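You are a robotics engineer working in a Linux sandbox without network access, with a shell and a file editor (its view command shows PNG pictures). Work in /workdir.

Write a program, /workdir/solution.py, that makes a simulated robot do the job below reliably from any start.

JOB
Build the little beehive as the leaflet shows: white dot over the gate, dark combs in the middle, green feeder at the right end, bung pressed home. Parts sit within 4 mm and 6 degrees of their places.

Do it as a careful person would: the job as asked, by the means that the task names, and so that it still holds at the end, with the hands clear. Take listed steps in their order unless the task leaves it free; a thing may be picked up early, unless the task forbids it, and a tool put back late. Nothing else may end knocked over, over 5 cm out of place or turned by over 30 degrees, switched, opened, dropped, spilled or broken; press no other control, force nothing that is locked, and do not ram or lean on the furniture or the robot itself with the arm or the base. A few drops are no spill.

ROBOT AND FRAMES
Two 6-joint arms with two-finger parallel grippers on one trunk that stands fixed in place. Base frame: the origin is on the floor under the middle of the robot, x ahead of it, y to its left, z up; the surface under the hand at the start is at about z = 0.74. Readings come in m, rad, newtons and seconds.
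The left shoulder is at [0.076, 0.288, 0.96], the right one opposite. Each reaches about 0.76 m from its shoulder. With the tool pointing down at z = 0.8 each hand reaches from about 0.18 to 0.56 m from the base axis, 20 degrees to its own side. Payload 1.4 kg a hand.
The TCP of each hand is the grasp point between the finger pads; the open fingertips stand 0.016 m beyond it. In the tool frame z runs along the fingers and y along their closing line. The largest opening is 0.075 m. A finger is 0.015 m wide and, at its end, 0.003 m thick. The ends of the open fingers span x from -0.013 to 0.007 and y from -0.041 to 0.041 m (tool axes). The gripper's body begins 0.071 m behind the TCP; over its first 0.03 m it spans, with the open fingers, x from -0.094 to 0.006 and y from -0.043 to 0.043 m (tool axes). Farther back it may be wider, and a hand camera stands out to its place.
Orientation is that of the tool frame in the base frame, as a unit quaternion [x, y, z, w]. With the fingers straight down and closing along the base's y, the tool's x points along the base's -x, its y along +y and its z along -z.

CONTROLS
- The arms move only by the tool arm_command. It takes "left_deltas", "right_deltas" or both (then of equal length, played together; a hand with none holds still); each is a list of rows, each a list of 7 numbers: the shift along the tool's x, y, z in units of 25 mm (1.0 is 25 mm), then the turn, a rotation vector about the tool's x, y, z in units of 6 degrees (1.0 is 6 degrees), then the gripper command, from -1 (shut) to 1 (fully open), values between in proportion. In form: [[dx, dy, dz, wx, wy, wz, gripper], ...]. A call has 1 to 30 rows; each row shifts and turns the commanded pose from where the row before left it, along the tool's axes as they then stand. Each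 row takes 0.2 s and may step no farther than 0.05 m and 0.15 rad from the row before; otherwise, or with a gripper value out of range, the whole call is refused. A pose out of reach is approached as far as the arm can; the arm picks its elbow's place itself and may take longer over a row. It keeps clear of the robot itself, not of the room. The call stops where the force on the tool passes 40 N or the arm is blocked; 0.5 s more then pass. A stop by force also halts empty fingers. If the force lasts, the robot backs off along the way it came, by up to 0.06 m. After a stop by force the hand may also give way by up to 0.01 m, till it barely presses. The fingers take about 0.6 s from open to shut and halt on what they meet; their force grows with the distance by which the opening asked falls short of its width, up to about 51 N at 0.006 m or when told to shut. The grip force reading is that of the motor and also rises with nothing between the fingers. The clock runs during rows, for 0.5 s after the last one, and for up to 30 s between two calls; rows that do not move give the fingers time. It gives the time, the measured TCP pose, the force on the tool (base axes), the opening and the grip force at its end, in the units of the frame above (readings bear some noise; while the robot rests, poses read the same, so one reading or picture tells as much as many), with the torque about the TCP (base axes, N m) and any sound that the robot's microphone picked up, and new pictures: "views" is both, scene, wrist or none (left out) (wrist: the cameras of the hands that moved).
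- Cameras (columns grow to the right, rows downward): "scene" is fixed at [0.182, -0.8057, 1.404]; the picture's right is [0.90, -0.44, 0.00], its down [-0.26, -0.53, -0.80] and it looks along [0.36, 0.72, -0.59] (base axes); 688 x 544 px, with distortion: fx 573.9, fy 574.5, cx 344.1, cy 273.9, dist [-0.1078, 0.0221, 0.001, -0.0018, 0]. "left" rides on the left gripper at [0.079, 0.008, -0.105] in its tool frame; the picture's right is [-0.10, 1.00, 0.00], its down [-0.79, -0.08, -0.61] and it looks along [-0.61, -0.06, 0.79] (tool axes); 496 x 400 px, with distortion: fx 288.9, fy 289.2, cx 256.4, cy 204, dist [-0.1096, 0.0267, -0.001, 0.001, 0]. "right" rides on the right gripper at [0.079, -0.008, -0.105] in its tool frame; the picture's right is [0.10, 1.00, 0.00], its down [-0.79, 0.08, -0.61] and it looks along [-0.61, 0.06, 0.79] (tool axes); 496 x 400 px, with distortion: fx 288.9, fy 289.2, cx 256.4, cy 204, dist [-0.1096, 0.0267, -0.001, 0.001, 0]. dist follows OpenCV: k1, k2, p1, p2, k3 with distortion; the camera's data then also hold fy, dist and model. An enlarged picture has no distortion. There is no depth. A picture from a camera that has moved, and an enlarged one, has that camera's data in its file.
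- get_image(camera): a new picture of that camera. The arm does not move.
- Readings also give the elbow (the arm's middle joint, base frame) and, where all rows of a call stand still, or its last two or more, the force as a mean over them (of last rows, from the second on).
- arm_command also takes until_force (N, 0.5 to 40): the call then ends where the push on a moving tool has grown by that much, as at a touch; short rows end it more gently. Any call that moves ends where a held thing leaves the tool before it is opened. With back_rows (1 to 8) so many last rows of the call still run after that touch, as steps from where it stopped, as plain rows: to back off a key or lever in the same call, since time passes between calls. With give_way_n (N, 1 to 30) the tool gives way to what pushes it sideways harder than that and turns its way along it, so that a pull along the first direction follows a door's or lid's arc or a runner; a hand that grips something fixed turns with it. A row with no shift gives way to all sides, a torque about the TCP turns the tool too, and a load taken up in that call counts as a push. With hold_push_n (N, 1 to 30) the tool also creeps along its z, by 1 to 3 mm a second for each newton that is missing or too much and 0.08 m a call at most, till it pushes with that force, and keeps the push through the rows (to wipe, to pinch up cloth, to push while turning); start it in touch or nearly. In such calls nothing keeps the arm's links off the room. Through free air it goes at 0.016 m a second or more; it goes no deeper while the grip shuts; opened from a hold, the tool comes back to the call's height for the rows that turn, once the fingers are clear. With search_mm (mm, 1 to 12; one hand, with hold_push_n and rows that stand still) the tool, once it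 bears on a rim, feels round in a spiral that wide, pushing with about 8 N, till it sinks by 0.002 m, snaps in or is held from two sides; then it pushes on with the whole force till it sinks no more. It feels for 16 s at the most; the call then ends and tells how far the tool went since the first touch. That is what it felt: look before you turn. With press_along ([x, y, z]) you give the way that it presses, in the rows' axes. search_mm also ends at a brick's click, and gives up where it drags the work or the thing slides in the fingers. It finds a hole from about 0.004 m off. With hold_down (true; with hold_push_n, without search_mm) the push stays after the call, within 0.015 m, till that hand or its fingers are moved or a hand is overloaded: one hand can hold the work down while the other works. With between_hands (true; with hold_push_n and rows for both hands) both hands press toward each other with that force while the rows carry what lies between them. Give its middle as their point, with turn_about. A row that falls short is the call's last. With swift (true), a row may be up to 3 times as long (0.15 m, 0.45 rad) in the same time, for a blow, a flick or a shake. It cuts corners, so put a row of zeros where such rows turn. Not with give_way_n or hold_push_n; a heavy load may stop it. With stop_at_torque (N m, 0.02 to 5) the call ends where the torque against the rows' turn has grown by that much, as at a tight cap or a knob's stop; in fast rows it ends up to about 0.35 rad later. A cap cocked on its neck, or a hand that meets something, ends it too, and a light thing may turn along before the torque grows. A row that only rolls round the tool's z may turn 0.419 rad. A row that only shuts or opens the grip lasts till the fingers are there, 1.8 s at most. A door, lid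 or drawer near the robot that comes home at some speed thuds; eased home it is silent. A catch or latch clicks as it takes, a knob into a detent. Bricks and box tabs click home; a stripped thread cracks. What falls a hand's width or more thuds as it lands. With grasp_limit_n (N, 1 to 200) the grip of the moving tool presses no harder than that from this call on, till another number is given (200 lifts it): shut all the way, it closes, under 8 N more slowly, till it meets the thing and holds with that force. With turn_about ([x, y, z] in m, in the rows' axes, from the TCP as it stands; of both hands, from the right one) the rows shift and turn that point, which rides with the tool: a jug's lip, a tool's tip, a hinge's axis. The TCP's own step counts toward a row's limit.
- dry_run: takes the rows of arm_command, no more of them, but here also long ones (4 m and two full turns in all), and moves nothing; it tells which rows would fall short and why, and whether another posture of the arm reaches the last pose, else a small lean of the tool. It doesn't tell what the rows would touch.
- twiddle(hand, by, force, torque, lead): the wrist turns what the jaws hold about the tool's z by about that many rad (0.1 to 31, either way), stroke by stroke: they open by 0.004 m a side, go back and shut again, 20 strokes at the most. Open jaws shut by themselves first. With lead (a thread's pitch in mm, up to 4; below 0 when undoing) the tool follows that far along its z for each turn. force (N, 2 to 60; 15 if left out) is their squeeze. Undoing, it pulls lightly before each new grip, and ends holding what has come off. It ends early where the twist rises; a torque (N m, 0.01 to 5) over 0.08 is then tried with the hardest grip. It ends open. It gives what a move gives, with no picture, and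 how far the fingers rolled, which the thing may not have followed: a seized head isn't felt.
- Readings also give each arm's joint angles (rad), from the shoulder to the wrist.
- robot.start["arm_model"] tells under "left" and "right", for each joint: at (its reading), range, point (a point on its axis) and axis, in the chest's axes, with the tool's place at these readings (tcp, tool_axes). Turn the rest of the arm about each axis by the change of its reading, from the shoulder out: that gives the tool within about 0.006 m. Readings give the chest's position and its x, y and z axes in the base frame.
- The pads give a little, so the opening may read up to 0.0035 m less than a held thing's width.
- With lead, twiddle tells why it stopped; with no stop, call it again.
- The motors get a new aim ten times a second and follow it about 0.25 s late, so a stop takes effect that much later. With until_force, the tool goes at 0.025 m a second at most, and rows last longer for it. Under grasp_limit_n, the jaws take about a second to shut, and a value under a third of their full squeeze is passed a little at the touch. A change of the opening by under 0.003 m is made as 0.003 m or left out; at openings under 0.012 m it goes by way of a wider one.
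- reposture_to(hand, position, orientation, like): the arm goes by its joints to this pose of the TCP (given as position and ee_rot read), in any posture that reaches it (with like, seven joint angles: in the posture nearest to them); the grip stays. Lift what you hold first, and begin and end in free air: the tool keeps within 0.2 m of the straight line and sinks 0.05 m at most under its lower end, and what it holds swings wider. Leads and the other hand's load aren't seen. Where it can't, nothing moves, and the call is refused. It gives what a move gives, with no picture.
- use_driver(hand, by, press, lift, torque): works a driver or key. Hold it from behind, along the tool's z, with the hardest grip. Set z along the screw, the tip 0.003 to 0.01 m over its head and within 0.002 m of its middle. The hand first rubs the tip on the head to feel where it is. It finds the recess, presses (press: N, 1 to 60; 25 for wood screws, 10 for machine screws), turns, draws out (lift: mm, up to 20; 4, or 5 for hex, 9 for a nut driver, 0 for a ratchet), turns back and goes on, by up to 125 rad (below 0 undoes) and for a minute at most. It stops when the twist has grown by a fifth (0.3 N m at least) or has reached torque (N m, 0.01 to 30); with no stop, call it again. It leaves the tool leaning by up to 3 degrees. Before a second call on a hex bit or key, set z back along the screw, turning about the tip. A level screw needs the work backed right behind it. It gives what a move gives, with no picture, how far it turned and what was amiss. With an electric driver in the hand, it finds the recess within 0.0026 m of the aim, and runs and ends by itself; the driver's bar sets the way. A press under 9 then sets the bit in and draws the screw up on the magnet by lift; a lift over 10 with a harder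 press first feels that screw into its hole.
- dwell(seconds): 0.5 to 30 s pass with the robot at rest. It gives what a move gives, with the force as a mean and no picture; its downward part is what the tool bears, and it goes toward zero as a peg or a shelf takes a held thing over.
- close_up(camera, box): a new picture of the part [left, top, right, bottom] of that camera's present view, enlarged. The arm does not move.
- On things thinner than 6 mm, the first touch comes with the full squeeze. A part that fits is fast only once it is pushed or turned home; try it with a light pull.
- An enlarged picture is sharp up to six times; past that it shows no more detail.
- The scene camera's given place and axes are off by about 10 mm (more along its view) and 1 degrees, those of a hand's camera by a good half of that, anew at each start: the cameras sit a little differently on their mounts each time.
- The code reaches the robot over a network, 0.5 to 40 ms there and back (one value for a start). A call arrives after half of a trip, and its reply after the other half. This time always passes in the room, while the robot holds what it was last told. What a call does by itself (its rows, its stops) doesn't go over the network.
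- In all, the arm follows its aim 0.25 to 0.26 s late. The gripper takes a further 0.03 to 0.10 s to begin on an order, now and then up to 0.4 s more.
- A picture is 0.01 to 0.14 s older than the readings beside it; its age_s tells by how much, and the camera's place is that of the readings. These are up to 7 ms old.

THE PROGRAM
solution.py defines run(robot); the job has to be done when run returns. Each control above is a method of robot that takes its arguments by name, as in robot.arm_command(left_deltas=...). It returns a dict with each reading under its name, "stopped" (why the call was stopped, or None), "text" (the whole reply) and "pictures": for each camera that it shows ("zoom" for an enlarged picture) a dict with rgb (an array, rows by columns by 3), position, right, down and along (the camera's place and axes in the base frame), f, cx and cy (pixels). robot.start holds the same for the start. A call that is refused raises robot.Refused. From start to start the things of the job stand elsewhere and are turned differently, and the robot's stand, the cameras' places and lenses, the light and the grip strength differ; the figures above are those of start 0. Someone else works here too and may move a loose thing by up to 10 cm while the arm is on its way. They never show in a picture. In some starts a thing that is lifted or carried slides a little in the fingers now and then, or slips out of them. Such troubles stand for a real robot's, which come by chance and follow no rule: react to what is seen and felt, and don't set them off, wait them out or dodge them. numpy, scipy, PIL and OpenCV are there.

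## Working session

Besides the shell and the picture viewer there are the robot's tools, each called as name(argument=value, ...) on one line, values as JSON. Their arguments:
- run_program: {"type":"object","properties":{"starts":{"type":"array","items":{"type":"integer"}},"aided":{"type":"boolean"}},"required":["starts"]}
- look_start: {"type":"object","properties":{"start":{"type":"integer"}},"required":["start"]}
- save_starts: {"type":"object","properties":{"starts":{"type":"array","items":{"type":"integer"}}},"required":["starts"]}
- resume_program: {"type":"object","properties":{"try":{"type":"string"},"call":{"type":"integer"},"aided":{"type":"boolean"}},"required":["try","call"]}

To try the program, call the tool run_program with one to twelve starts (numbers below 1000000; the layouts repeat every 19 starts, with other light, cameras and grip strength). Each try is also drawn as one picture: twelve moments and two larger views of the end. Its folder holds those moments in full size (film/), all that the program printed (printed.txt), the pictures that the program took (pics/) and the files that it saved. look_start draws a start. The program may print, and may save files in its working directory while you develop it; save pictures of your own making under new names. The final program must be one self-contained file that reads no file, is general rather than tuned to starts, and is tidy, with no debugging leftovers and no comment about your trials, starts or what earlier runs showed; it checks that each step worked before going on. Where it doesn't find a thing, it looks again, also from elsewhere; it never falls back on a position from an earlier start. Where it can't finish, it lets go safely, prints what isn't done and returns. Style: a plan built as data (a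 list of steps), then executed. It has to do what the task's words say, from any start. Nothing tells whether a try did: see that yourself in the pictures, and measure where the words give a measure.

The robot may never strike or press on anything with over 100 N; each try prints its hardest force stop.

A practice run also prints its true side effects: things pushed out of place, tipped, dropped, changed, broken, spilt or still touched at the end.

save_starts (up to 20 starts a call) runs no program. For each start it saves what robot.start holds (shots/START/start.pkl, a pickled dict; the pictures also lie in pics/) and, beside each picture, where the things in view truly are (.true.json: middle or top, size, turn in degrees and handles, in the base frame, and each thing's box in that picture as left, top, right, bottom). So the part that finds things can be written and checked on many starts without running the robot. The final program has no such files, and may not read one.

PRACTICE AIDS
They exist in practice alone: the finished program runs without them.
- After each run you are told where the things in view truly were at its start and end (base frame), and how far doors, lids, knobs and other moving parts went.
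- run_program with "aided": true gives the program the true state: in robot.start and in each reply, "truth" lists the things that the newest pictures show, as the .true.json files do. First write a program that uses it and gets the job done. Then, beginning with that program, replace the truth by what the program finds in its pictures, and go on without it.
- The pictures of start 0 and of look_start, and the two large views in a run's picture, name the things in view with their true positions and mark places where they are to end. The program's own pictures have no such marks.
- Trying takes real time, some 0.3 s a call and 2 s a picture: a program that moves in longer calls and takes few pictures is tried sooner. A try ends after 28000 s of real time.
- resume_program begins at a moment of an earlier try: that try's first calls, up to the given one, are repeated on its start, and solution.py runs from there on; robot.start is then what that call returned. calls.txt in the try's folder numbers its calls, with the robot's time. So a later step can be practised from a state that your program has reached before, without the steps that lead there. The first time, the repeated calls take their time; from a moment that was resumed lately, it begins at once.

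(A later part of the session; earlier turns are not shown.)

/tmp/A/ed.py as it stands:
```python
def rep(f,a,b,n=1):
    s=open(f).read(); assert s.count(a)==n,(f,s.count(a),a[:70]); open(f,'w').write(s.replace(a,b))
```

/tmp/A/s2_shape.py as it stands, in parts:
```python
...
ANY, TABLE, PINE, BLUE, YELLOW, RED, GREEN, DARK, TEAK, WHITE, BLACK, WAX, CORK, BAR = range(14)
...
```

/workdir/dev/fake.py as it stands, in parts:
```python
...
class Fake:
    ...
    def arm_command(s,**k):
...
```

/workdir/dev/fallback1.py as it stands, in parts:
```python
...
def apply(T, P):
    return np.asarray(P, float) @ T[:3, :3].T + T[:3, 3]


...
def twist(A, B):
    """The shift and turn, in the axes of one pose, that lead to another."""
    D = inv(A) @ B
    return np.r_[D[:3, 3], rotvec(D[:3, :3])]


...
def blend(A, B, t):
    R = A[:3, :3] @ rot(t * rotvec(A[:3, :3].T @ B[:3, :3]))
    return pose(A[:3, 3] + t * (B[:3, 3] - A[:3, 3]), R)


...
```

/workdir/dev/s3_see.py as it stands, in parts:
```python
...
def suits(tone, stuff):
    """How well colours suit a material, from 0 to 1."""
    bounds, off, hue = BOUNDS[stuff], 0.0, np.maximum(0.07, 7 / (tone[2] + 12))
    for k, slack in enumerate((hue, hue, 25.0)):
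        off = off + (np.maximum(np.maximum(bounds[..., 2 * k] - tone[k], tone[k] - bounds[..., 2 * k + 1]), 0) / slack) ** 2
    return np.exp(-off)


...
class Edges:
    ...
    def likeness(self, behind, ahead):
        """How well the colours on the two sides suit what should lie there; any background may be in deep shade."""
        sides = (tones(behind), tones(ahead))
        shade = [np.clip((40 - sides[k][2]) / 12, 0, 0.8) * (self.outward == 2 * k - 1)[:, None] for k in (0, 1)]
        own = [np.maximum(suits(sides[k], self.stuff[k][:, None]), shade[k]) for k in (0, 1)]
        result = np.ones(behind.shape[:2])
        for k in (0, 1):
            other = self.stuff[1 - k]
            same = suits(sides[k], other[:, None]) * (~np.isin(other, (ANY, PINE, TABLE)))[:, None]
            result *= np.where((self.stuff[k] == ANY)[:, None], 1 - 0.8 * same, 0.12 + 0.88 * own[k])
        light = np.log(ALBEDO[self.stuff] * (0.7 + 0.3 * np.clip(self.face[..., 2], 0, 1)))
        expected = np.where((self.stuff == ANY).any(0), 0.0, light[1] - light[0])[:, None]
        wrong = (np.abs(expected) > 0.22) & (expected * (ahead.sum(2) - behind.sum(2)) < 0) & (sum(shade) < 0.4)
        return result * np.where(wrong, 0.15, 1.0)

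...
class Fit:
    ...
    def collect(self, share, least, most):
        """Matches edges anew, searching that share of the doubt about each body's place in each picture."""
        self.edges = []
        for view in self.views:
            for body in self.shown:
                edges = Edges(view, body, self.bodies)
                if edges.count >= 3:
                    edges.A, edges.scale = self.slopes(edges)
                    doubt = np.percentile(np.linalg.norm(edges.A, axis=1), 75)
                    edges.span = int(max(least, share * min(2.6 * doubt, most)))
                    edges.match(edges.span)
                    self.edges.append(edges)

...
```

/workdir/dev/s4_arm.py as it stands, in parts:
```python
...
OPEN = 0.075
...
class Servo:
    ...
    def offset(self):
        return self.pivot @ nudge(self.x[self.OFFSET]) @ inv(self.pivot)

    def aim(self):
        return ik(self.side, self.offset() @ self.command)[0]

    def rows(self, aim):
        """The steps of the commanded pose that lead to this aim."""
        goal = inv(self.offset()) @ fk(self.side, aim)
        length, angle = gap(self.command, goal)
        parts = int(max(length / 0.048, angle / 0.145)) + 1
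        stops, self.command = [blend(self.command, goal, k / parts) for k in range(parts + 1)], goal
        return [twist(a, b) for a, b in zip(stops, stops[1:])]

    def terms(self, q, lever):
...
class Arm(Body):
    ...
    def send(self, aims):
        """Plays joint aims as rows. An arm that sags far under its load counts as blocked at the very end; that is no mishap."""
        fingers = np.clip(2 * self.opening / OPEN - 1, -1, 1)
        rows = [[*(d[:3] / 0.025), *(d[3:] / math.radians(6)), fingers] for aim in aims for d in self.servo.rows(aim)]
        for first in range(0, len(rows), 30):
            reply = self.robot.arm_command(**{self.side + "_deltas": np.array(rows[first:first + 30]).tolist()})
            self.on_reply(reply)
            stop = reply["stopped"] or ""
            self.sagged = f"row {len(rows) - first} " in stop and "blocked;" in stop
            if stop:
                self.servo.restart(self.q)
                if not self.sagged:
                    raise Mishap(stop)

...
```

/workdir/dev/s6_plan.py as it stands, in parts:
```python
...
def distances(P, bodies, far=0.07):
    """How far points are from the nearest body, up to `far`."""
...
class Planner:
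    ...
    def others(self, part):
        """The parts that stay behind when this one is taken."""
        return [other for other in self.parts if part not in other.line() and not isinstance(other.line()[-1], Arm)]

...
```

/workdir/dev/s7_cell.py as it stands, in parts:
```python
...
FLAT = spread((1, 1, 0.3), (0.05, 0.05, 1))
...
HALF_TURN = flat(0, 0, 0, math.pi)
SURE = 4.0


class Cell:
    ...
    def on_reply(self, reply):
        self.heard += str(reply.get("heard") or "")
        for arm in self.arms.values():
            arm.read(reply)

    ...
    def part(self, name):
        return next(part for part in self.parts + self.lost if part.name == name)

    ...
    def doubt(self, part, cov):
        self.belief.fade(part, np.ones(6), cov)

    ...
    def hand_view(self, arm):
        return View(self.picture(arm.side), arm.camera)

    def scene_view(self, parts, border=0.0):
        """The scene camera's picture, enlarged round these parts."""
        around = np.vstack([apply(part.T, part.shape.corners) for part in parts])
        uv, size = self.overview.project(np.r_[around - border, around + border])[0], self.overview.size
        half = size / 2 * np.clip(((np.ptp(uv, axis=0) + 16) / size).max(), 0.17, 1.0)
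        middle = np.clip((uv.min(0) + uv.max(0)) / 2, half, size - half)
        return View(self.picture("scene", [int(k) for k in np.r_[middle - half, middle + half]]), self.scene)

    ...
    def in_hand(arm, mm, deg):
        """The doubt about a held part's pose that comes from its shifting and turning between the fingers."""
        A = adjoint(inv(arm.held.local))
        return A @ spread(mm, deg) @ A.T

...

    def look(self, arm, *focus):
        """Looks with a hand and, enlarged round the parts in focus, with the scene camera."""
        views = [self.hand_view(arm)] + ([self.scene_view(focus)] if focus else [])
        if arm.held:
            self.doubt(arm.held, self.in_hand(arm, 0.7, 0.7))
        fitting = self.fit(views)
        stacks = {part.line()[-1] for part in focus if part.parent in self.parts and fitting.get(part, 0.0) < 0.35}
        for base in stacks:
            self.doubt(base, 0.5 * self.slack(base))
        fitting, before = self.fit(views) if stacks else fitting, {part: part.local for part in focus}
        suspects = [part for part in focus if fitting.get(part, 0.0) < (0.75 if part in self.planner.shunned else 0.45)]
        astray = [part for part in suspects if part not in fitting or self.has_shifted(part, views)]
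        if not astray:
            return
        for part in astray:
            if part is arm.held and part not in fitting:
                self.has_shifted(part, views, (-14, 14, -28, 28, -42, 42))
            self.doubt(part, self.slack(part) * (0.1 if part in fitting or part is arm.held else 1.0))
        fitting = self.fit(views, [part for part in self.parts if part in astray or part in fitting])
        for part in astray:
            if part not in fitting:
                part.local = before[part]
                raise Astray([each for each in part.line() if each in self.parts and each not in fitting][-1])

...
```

View /tmp/s.png

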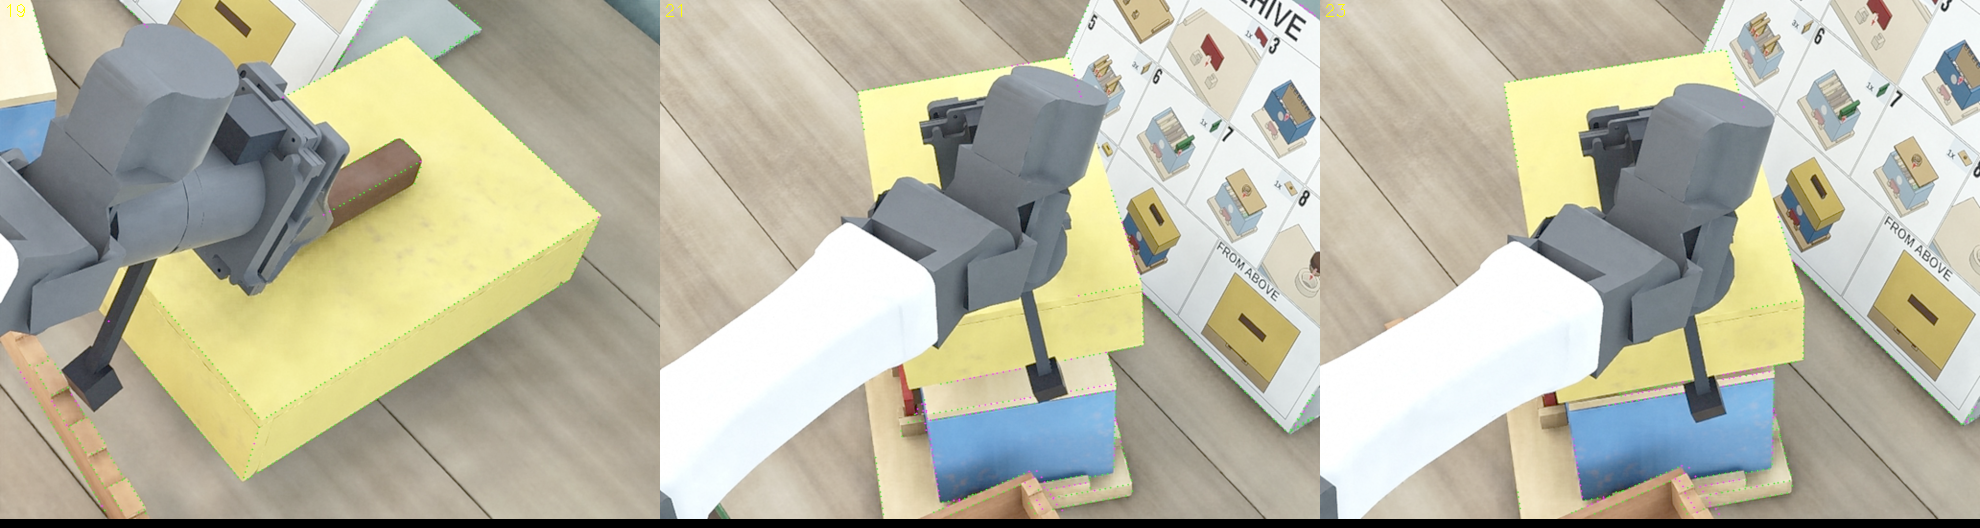

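```bash
cd /workdir/dev; export OMP_NUM_THREADS=1 OPENBLAS_NUM_THREADS=1; grep -n "servo.rows\|\.rows(" *.py | head; cat > /tmp/e1.py <<'EOF'
from ed import rep
rep('s4_arm.py','''    def rows(self, aim):
        """The steps of the commanded pose that lead to this aim."""
        goal = inv(self.offset()) @ fk(self.side, aim)
        length, angle = gap(self.command, goal)
        parts = int(max(length / 0.048, angle / 0.145)) + 1
        stops, self.command = [blend(self.command, goal, k / parts) for k in range(parts + 1)], goal
        return [twist(a, b) for a, b in zip(stops, stops[1:])]
''','''    def step(self, aim):
        """The next step of the commanded pose towards this aim, and whether it gets there."""
        before, goal = self.command, inv(self.offset()) @ fk(self.side, aim)
        length, angle = gap(before, goal)
        parts = int(max(length / 0.048, angle / 0.145)) + 1
        self.command = goal if parts == 1 else blend(before, goal, 1 / parts)
        return twist(before, self.command), parts == 1
''')
rep('s4_arm.py','''        """Plays joint aims as rows. An arm that sags far under its load counts as blocked at the very end; that is no mishap."""
        fingers = np.clip(2 * self.opening / OPEN - 1, -1, 1)
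        rows = [[*(d[:3] / 0.025), *(d[3:] / math.radians(6)), fingers] for aim in aims for d in self.servo.rows(aim)]
        for first in range(0, len(rows), 30):
            reply = self.robot.arm_command(**{self.side + "_deltas": np.array(rows[first:first + 30]).tolist()})
            self.on_reply(reply)
            stop = reply["stopped"] or ""
            self.sagged = f"row {len(rows) - first} " in stop and "blocked;" in stop
''','''        """Plays joint aims as rows. An arm that sags far under its load counts as blocked in a call's last row; that is no mishap."""
        fingers = np.clip(2 * self.opening / OPEN - 1, -1, 1)
        while aims:
            rows = []
            while aims and len(rows) < 30:
                step, there = self.servo.step(aims[0])
                rows.append(np.r_[step[:3] / 0.025, step[3:] / math.radians(6), fingers].tolist())
                aims = aims[1:] if there else aims
            reply = self.robot.arm_command(**{self.side + "_deltas": rows})
            self.on_reply(reply)
            stop = reply["stopped"] or ""
            self.sagged = f"row {len(rows)} " in stop and "blocked;" in stop
''')
rep('s3_see.py','''edges.span = int(max(least, share * min(2.6 * doubt, most)))''','''edges.span = int(max(least, 0.001 * np.median(edges.scale), share * min(2.6 * doubt, most)))''')
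rep('s3_see.py','''            same = suits(sides[k], other[:, None]) * (~np.isin(other, (ANY, PINE, TABLE)))[:, None]
            result *= np.where((self.stuff[k] == ANY)[:, None], 1 - 0.8 * same, 0.12 + 0.88 * own[k])''','''            rare = np.select([np.isin(other, (ANY, PINE, TABLE)), other == YELLOW], [0.0, 0.96], 0.8)[:, None]
            result *= np.where((self.stuff[k] == ANY)[:, None], 1 - rare * suits(sides[k], other[:, None]), 0.12 + 0.88 * own[k])''')
rep('s7_cell.py','''        if arm.held:
            self.doubt(arm.held, self.in_hand(arm, 0.7, 0.7))
''','''        if arm.held:
            self.doubt(arm.held, self.in_hand(arm, 0.7, 0.7))
        self.doubt_brushed(focus[0])
''')
rep('s7_cell.py','''    def look(self, arm, *focus):
        """Looks with a hand and, enlarged round the parts in focus, with the scene camera."""
        views = [self.hand_view(arm)] + ([self.scene_view(focus)] if focus else [])''','''    def doubt_brushed(self, part):
        """Doubts the places of the things that a heavy part stands so close to that it may have pushed them."""
        if part.kind.weight > 2:
            for other in self.planner.others(part):
                if other.parent is None and other not in self.hive(part) and distances(apply(part.T, part.kind.skin), [other]).min() < 0.012:
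                    self.doubt(other, 9 * FLAT)

    def look(self, arm, *focus):
        """Looks with a hand and, enlarged round the parts in focus, with the scene camera."""
        views = [self.hand_view(arm), self.scene_view(focus)]''')
rep('s7_cell.py','''other.parent is None and other not in self.hive(part) and distances''','''other.name in FIXTURES and distances''')
rep('s7_cell.py','''SURE = 4.0
''','''SURE = 4.0
FIXTURES = ("rack", "gate block", "leaflet")
''')
EOF
PYTHONPATH=. python3 /tmp/e1.py; grep -n "self.look(" s8_job.py | grep -v part; grep -n "def send" -A3 s4_arm.py; grep -n "self.send(" s4_arm.py; ./lg.sh 037 549 566; grep "o14 " ../runs/037_start2011/log.txt
```

```text
ex9.py:5:        rows=[[*(d[:3]/.025),*(d[3:]/math.radians(6)),1] for a in aims for d in sv.rows(np.array(a))]
fallback1.py:950:        rows = [[*(d[:3] / 0.025), *(d[3:] / math.radians(6)), fingers] for aim in aims for d in self.servo.rows(aim)]
s4_arm.py:213:        rows = [[*(d[:3] / 0.025), *(d[3:] / math.radians(6)), fingers] for aim in aims for d in self.servo.rows(aim)]
210:    def send(self, aims):
211-        """Plays joint aims as rows. An arm that sags far under its load counts as blocked in a call's last row; that is no mishap."""
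212-        fingers = np.clip(2 * self.opening / OPEN - 1, -1, 1)
213-        while aims:
244:        self.send(aims + [aims[-1], aims[-1], (aims[-1] + rest) / 2, rest])
308:        self.send(way + (way[::-1] + [last] if back else []))
334:        self.send([self.servo.aim()] * 3)
[549 1132s 71] MISHAP stopped in row 30 (right hand): the arm was blocked; the commanded pose is now the measured one
[549 1132s 71] ROUTE roof (727,-97,924,-143) >(800,-270,740,178)r70[39  0]>(672,20,856,-114) 20.0
[563 1162s 113] ROUTE roof (803,-268,740,179) r70[39  0]>(674,20,856,-114) 8.7
[563 1162s 112]   o14 lea:0.5/108/0.3 righ[ 1.5  0.6  3.4 -0.2  0.4 -0.2] scen[ 3.9 -1.3  1.1  0.  -0.1 -0.2] roof[15.   0.9  0.1 -0.   0.1  0.3] leaf[-1.4  1.7  0.  -0.  -0.   0.2] rack[ 0.3 -2.7  0.   0.  -0.   0.2] 
```

```bash
cd /workdir; cat solution.py; ls dev | head -150; wc -l dev/s?_*.py; ls runs | tail -20
```

```text
import sys; sys.path.insert(0,'/workdir/dev')
from lab import *
def run(robot):
    go(robot,'/workdir/runs/033_start2011/state521.pkl')
__pycache__
build.py
dv.py
ed.py
ex10.py
ex9.py
fake.py
fallback1.py
fitkin.py
lab.py
lg.sh
meas.py
models0.py
modfit.py
old_see.py
s1_kin.py
s2_shape.py
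s3_see.py
s4_arm.py
s5_find.py
s6_plan.py
s7_cell.py
s8_job.py
sh.py
sheet.py
sm.sh
sr.py
st.py
stub.py
t1.py
t10.py
t11.py
t12.py
t13.py
t14.py
t15.py
t16.py
t17.py
t18.py
t19.py
t2.py
t20.py
t21.py
t22.py
t23.py
t24.py
t25.py
t26.py
t27.py
t28.py
t29.py
t3.py
t30.py
t31.py
t32.py
t33.py
t34.py
t35.py
t36.py
t4.py
t40.py
t41.py
t42.py
t43.py
t44.py
t45.py
t46.py
t47.py
t48.py
t49.py
t5.py
t50.py
t51.py
t52.py
t53.py
t54.py
t55.py
t56.py
t57.py
t58.py
t59.py
t6.py
t60.py
t61.py
t62.py
t7.py
t8.py
t9.py
tr.py
xlib.py
   168 dev/s1_kin.py
   181 dev/s2_shape.py
   381 dev/s3_see.py
   334 dev/s4_arm.py
   127 dev/s5_find.py
   481 dev/s6_plan.py
   358 dev/s7_cell.py
   447 dev/s8_job.py
  2477 total
030_start62
030_start71
030_start72
030_start75
031_start1004
031_start1010
032_start1004
032_start1005
032_start1011
032_start1013
033_start1998
033_start2000
033_start2001
033_start2002
033_start2003
033_start2011
034_start2011
035_start2011
036_start2011
037_start2011
```

```bash
cd /workdir/dev; cat s8_job.py
```

```text
from s7_cell import *  #dev

# ---------------------------------------------------------------- the job


class Mouth:
    """A tight spot, met `height` above the seat by the part's section at `level`. All in mm."""

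    def __init__(self, height, within, level=0, aside=(0, 0)):
        self.height, self.within, self.key = height / 1000, within, pose((0, 0, level / 1000))
        tight, wide = 1.5 * np.eye(2)[np.argsort(within)]
        self.aims = (np.array([0 * tight, 0 * tight, tight, -tight, wide, -wide]) + aside) / 1000


class Step:
    """Put a part of this name on the one named `on`, at this place (mm), by way of these tight spots.

    A part that is `guided` is set down with a light push, and one that `snaps` is then pressed home.
    One that `covers` shuts in those before it.
    """

    def __init__(self, name, on=None, place=(0, 0, 0), mouths=(), guided=True, snaps=False, covers=False):
        self.name, self.on, self.place, self.mouths = name, on, pose(np.array(place) / 1000), mouths
        self.guided, self.snaps, self.covers = guided, snaps, covers
        self.play = spread((0.6, 0.6, 2.5), (1.5, 1.5, 0.6)) if guided else spread((2.5, 2.5, 0.7), (0.4, 0.4, 1.5))
        self.part, self.rounds, self.failures, self.accepted = None, 0, 0, False
        self.tries, self.aim_off = 0, np.zeros(3)  # how often it was set down; what that showed the aim to be off by


def slot(name, k):
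    return Step(name, "box", (34 * (k - 3.5), 0, 11.3), [Mouth(86, (2.0, 1.5)), Mouth(13.5, (1.5, 0.5), level=85)])


def leaflet_steps():
    return [Step("floor"),
            Step("gate", "floor", (0, -68, 18.5), [Mouth(17.5, (0.6, 1.0))]),
            Step("box", "floor", (0, 17.3, 17.7), [Mouth(18, (1.2, 0.8), aside=(0, 1.7))], covers=True),
            slot("comb", 3), slot("comb", 4),
            slot("foundation", 1), slot("foundation", 2), slot("foundation", 5),
            slot("feeder", 6),
            Step("crown board", "box", (0, 0, 110), [Mouth(0, (0.8, 0.8))], guided=False, covers=True),
            Step("bung", "crown board", (0, 0, 10.5), [Mouth(14, (0.8, 0.8))], snaps=True),
            Step("roof", "box", (0, 0, 98), [Mouth(21, (1.2, 1.2)), Mouth(0, (0.8, 0.8))], guided=False, covers=True)]


HOVER = 0.007
LOOSE = (3, 3, 5, 2.5, 2.5, 2.5)
FINGERTIP = pose((0.0069, 0, 0.016))
PUSHES = (19, 21, 23, 25, 27, 29)
SEATED = np.array([0.0012, 0.0012, 0.0002, 0.002, 0.002, 0.012])  # the play of a guided part that has gone home
MOST_ROUNDS = 12


class Builder(Cell):
    """Carries out the steps."""

    def __init__(self, robot, steps):
        super().__init__(robot)
        self.steps, self.site, self.sliding, self.grasp, self.taken = steps, None, False, None, None

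    def holder(self):
        return next((arm for arm in self.arms.values() if arm.held), None)

    def check_grip(self, arm):
        if arm.gap < 0.003:
            raise Mishap(f"the {arm.held.name} slipped out")

    def carry(self, arm, T):
        """Takes the held part to a pose."""
        self.travel(arm, T @ inv(arm.held.local), self.sliding)
        self.check_grip(arm)

    # ------------------------------------------------------------ taking and leaving

    def close_on(self, arm, part, g, G):
        """Goes down over a grasp and shuts the fingers."""
        arm.settle(raised(part.T @ G, 0.04), LOOSE, tries=3)
        arm.glide(part.T @ G)
        miss = arm.settle(part.T @ G, (2.5, 1.5, 1.8, 2, 2, 2), tries=5)
        self.note("at grasp", miss_of(arm.T, part.T @ G))  #dev
        if miss > 3:
            raise Mishap(f"the fingers did not get to the {part.name}")
        arm.grip(0.0)
        self.note("gap", arm.gap)  #dev
        if not -0.005 < arm.gap - part.kind.width[g] < 0.006:
            self.doubt(part, spread(4, 3))
            raise Mishap(f"the fingers missed the {part.name}")

    def hold(self, arm, part, g):
        """Counts a part as held, and as centred between the fingers."""
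        if part.parent not in self.arms.values():
            part.haunts.append((part.parent, part.local))
        part.attach(arm)
        part.local = shifted(part.local, (0, -(part.local @ part.kind.G[g])[1, 3], 0))
        arm.held, self.taken = part, inv(part.kind.G[g])
        self.belief.reset(part, self.in_hand(arm, (2.5, 0.8, 2.5), 2.5))
        arm.unsettle(spread(1.5, 0.4))

    def take(self, part, hand, g, skew):
        arm, kind, support = self.arms[hand], part.kind, part.parent
        self.park(self.arms[OTHER[hand]])
        G = kind.skewed(skew)[g]
        self.grasp, arm.opening = (part, hand, g), OPEN if skew else kind.opening[g]
        self.travel(arm, raised(part.T @ G, 0.04))
        self.look(arm, part)
        self.close_on(arm, part, g, G)
        self.hold(arm, part, g)
        self.sliding = kind.slide[g]
        if skew:
            self.check_swing(arm, part, g)
        if support is not None:
            self.doubt(support.line()[-1], FLAT)
        if not self.sliding:
            arm.servo.bear(kind.weight)
            arm.glide(raised(arm.T, self.planner.headroom(arm, arm.T, kind.rise)))
            self.check_grip(arm)
            self.look(arm, part)

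    def check_swing(self, arm, part, g):
        """Sees where a part that the fingers have swung round sits in them; held by its very end, it is drawn back and left."""
        part.local = inv(part.kind.G[g])
        station = part.T
        self.doubt(part, spread((14, 1, 2), (0, 0, 8)))
        arm.relax(arm.q)
        self.look(arm, part)
        if abs(inv(part.local)[0, 3]) > part.kind.G[:, 0, 3].max() + 0.005:
            self.sliding, self.grasp = True, None
            arm.glide(shifted(arm.T, (station - part.T)[:3, 3] * (1, 1, 0)), 0.005, learn=False)
            self.leave(arm, station)
            raise Mishap(f"the {part.name} has to be taken anew")

    def let_go(self, arm, q, play, support=None):
        part = arm.held
        arm.relax(q)
        self.check_grip(arm)
        arm.grip(min(arm.gap + play, OPEN))
        part.attach(support)
        arm.held, self.sliding = None, False
        if support is None:
            part.T = flat(*part.T[:2, 3], TABLE_Z, yaw_of(part.T))
        self.belief.reset(part, 16 * FLAT if support is None else spread(3, 2))
        arm.unsettle(spread(1.5, 0.4))

    def back_off(self, arm):
        """Draws the hand up and, at the end of the arm's reach, a little inward."""
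        inward = unit((shoulder(arm.side) - arm.T[:3, 3]) * (1, 1, 0))
        for way in [height * UP for height in (0.045, 0.03)] + [0.03 * UP + back * inward for back in (0.004, 0.008, 0.015)]:
            if arm.joints_for(shifted(arm.T, way))[1] > -0.02:
                return arm.glide(shifted(arm.T, way), learn=False)

    def pass_over(self, part, station, hand, g):
        giver, arm, kind = self.holder(), self.arms[hand], part.kind
        self.park(arm)
        self.carry(giver, station)
        giver.settle(station, (6, 6, 6, 2, 2, 3), part.local, tries=3)
        self.look(giver, part)
        self.grasp, arm.opening = (part, hand, g), kind.opening[g]
        self.travel(arm, raised(part.T @ kind.G[g], 0.04))
        self.look(arm, part)
        self.close_on(arm, part, g, kind.G[g])
        giver.held = None
        self.hold(arm, part, g)
        giver.relax(giver.q)
        arm.relax(arm.q, kind.weight)
        giver.grip(kind.opening[g] + 0.01)
        self.back_off(giver)
        self.park(giver)
        self.check_grip(arm)
        self.look(arm, part)

    def set_down(self, part, station):
        """Puts the held part on the table."""
        arm = self.holder()
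        self.carry(arm, raised(station, 0.002 if self.sliding else 0.025))
        self.look(arm, part)
        if self.sliding:
            arm.settle(station, (4, 4, 9, 5, 5, 1.5), part.local, tries=3)
        else:
            arm.settle(raised(station, 0.02), (4, 4, 6, 1.5, 1.5, 2), part.local, tries=4)
        self.leave(arm, station)

    def leave(self, arm, station):
        """Lowers the held part to a place just beneath it, and lets go."""
        part = arm.held
        if not self.sliding:
            arm.glide(raised(station, -0.004) @ inv(part.local), 0.006, learn=False)
        self.let_go(arm, arm.q, 0.02)
        self.back_off(arm)
        self.look(arm, part)

    def lay_down(self, arm):
        """Puts down a part that cannot be carried on; one that hangs askew swings level as it lands."""
        arm.held.local = self.taken
        station = self.planner.refuge(arm)
        self.carry(arm, raised(station, 0.025))
        self.leave(arm, station)

    # ------------------------------------------------------------ fitting parts together

    def enter(self, part, support, place, mouth):
        """Aims the held part at a tight spot by sight, and dips it in."""
        arm = self.holder()

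        def height():
            return (part.T @ mouth.key - support.T @ place @ mouth.key)[2, 3] - mouth.height

        for aim in mouth.aims:
            entry = shifted(place, np.r_[aim, mouth.height])
            if abs(height() - HOVER) > 0.005:
                arm.glide(support.T @ raised(entry, HOVER + 0.001) @ inv(part.local), 0.008, learn=False)
            for _ in range(3):
                self.look(arm, part, support)
                before = arm.q
                off = arm.settle(support.T @ entry @ mouth.key, mouth.within + (3, 1.1, 1.1, 0.7), part.local @ mouth.key, hover=HOVER)
                self.note("aimed", np.array([off]), twist(support.T @ entry @ mouth.key, part.T @ mouth.key), part, support)  #dev
                if np.abs(arm.q - before).max() < 0.025 and off < 1.5:
                    break
            if off > 3:
                raise Mishap(f"the {part.name} cannot be brought over its place")
            q, above = arm.q, height()
            for depth in (0.008, 0.017):
                arm.dip(q, part.local @ mouth.key, above + depth)
                self.check_grip(arm)
                self.note("dipped", twist(support.T @ entry @ mouth.key, part.T @ mouth.key), part, support)  #dev
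                if height() < -0.005 if mouth.height else 0.003 - depth < height() < 0.006:
                    return
        raise Mishap(f"the {part.name} does not go in")

    def seat(self, part, step, support, place):
        """Brings the held part over its place, passes it through the tight spots, and sets it down."""
        arm = self.holder()
        over = raised(place, self.planner.headroom(arm, support.T @ place @ inv(part.local), part.kind.rise + 0.006))
        self.carry(arm, support.T @ over)
        part.haunts.append((support, place))
        if part.kind.rise > step.mouths[0].height + 0.015:
            self.look(arm, part, support)
            arm.settle(support.T @ over, (3, 3, 6, 1.5, 1.5, 1.5), part.local, tries=3)
        for mouth in step.mouths:
            self.enter(part, support, shifted(place, -step.aim_off), mouth)
        q = arm.q
        if step.guided:
            arm.glide(support.T @ place @ inv(part.local), 0.005, learn=False)
            q = arm.joints_for(support.T @ place @ inv(part.local))[0]
            self.note("down", twist(support.T @ place, part.T), part, support)  #dev
            arm.press(2.0, q)
            self.note("pressed", twist(support.T @ place, part.T), part, support)  #dev
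        self.doubt(support.line()[-1], FLAT)
        self.let_go(arm, q, 0.008, support)
        part.local = place @ nudge(step.play @ np.linalg.solve(step.play + spread(1.5, 0.8), twist(place, part.local)))
        self.belief.reset(part, step.play)
        step.tries, step.accepted = step.tries + 1, False
        self.back_off(arm)
        self.look(arm, part, support)
        self.note("left", twist(support.T @ place, part.T), part, support)  #dev
        if not step.guided:
            step.aim_off = np.clip(step.aim_off + 0.6 * (part.local - place)[:3, 3] * (1, 1, 0), -0.002, 0.002)
        elif self.placed(step) and not step.snaps:
            part.local = place @ nudge(np.clip(twist(place, part.local), -SEATED, SEATED))
            self.belief.reset(part, np.diag((SEATED / 2 + 0.0002) ** 2))

    def press_home(self, part):
        """Presses on a part's top with the shut fingertips, harder at each call, and listens for its snap."""
        cost = self.planner.picking(part, part.T[None])[0]
        h, g = np.unravel_index(cost.argmin(), cost.shape)
        arm = self.arms[HANDS[h]]
        self.park(self.arms[OTHER[arm.side]])
        self.grasp, arm.opening = (part, arm.side, g), 0.0
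        touch = pose(part.shape.hi[2] * UP, part.kind.G[g, :3, :3]) @ pose((0.002, 0, 0))
        self.travel(arm, raised(part.T @ touch @ inv(FINGERTIP), 0.015))
        self.look(arm, part, part.parent)
        off = arm.settle(part.T @ touch, (2, 2, 3, 4, 4, 4), FINGERTIP, hover=HOVER)
        self.note("over", off, miss_of(arm.T @ FINGERTIP, part.T @ touch))  #dev
        if off > 2:
            raise Mishap(f"the fingers did not get to the {part.name}")
        arm.dip(arm.q, FINGERTIP, (arm.T @ FINGERTIP - part.T @ touch)[2, 3] + 0.006)
        q, self.heard = arm.q, ""
        self.note("touch", miss_of(arm.T @ FINGERTIP, part.T @ touch), part, part.parent)  #dev
        try:
            arm.push(PUSHES[part.pushes], q)
        finally:
            part.pushes += 1
            part.snapped = "snap" in self.heard or part.pushes == len(PUSHES)
        self.note("push", miss_of(arm.T @ FINGERTIP, part.T @ touch), part, part.parent)  #dev
        arm.relax(q)
        self.doubt(part.parent, 4 * FLAT)
        self.back_off(arm)
        self.look(arm, part, part.parent)

    # ------------------------------------------------------------ working through the steps

    def prepare(self):
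        """Gets to know the cameras and the table, and gives each step its part."""
        self.lost.clear()
        self.calibrate()
        self.name_frames()
        self.note("calibrated")  #dev
        self.planner.map_table(Colours(self.overview, []).table)
        pool = list(self.parts)
        for step in self.steps:
            step.part = next(part for part in pool if part.name == step.name)
            pool.remove(step.part)

    def choose_site(self, leeway):
        places = {None: np.eye(4)}
        jobs = []
        for step in self.steps:
            places[step.name] = places[step.on] @ step.place
            if step.on is None or not self.placed(step):
                jobs.append((step.part, places[step.name]))
        self.site = self.planner.site(jobs, leeway)
        self.note("site", self.site[:2, 3] * 1000, math.degrees(yaw_of(self.site)), self.planner.detail)  #dev
        self.watch(np.r_[TABLE_TOP, apply(self.site, self.kinds["box"].skin * (1, 1, 1.8))])

    def goal(self, step):
        return self.site if step.on is None else self.part(step.on).T @ step.place

    def placed(self, step):
        part = step.part
        if part not in self.parts or part.parent in self.arms.values():
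            return False
        if step.on is None:
            return self.part("box").parent is part or (self.site is not None and np.less(gap(self.site, part.T), (0.007, 0.04)).all())
        off = min((twist(goal, part.T) for goal in part.kind.copies(self.goal(step))), key=lambda off: abs(off[5]))
        aside = 0.006 if step.guided else min(0.0017 + 0.0004 * step.tries + 0.001 * step.accepted, 0.0035)
        step.accepted = (np.hypot(*off[:2]) < aside and -0.006 < off[2] < 0.0033 and np.hypot(*off[3:5]) < math.radians(3)
                         and (part.kind.round or abs(off[5]) < math.radians(4)))
        return step.accepted

    def done(self, step):
        return self.placed(step) and (step.part.snapped or not step.snaps)

    def beyond_help(self, step):
        """Whether a part that sits on its support is best left as it is."""
        part = step.part
        loaded = part.name == "box" and len(self.group(part)) > 1
        return step.on is not None and part.parent is self.part(step.on) and (loaded or step.rounds >= MOST_ROUNDS)

    def due(self):
        """The step to work on: that of the part in hand, or else the first one that is open and not shut in."""
        over = [self.done(step) or self.beyond_help(step) for step in self.steps]
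        first = max([k for k, step in enumerate(self.steps) if step.covers and over[k]], default=0)
        open_steps = [step for k, step in enumerate(self.steps) if k >= first and not over[k]]
        return next(iter([step for step in self.steps if step.part.parent in self.arms.values()] + open_steps), None)

    def advance(self, step):
        """Plans a part's way to its place, and carries it out up to where the part is next put down."""
        part = step.part
        if step.snaps and self.placed(step):
            return self.press_home(part)
        if step.on is None:
            self.choose_site(2 * step.rounds)
            if self.placed(step):
                return None
        moves = self.planner.route(part, self.goal(step), self.holder() is not None and step.failures % 3 == 2)
        self.note("route", part, moves)  #dev
        if moves is None and self.holder():
            return self.lay_down(self.holder())
        if moves is None:
            raise Mishap(f"the {part.name} is out of reach")
        for move in moves:
            if move[0] == "take":
                self.take(part, *move[1:])
                if move[3] and not self.sliding and part.kind.nearest(inv(part.local)) != move[2]:
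                    return None
            elif move[0] == "pass":
                self.pass_over(part, *move[1:])
            elif move is moves[-1] and step.on is not None:
                support = self.part(step.on)
                places = part.kind.copies(step.place)
                return self.seat(part, step, support, min(places, key=lambda place: gap(support.T @ place, move[1])[1]))
            else:
                return self.set_down(part, move[1])

    def recover(self, mishap):
        """Gets the hands clear after a mishap, and notes what has to be sought."""
        if self.grasp and not isinstance(mishap, Astray):
            self.planner.shun(*self.grasp)
        self.grasp = None
        for arm in sorted(self.arms.values(), key=lambda arm: arm.held is not None):
            part = arm.held
            if part and arm.gap < 0.003:
                self.lose(part)
                arm.held, self.sliding = None, False
                arm.servo.bear(0.0)
            elif part and self.sliding:
                self.let_go(arm, arm.q, 0.02)
            if not arm.held and not arm.opening:
                arm.grip(min(max(arm.gap, 0.016) + 0.014, OPEN))
            for _ in range(3):
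                if self.planner.clearance(arm) < 0.012:
                    self.back_off(arm)
        if isinstance(mishap, Astray) and mishap.part in self.parts and mishap.part.parent not in self.arms.values():
            self.lose(mishap.part)

    def build(self):
        """Works on till all steps are done or one has failed too often."""
        mishap, step, setbacks = None, None, 0
        while setbacks < 40:
            try:
                if mishap:
                    self.recover(mishap)
                mishap = None
                self.search()
                if any(part.name != "leaflet" for part in self.lost):
                    return
                if self.steps[0].part is None:
                    self.prepare()
                step = self.due()
                if step is None or step.rounds >= MOST_ROUNDS:
                    return
                step.rounds += 1
                self.keep()  #dev
                self.advance(step)
            except (Mishap, self.robot.Refused) as error:
                self.note("MISHAP", error)  #dev
                mishap, setbacks = error, setbacks + 1
                if step:
                    step.failures += 1

    def keep(self):  #dev
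        pass  #dev

    def finish(self):
        """Puts down what is still held, draws the hands back, and tells what is not done."""
        for attempt in range(5):
            try:
                arm = self.holder()
                if arm and attempt < 2:
                    self.lay_down(arm)
                elif arm:
                    self.leave(arm, self.planner.landing(arm.held))
                for arm in self.arms.values():
                    self.park(arm)
                break
            except (Mishap, self.robot.Refused) as error:
                with contextlib.suppress(Mishap, self.robot.Refused):
                    self.recover(error)
        for part in self.lost:
            print(f"Not found: the {part.name}")
        undone = [step.name for step in self.steps if not self.done(step)]
        print("Not done: " + ", ".join(undone) if undone else "The beehive is built.")


def run(robot):
    builder = Builder(robot, leaflet_steps())
    builder.build()
    builder.finish()
```

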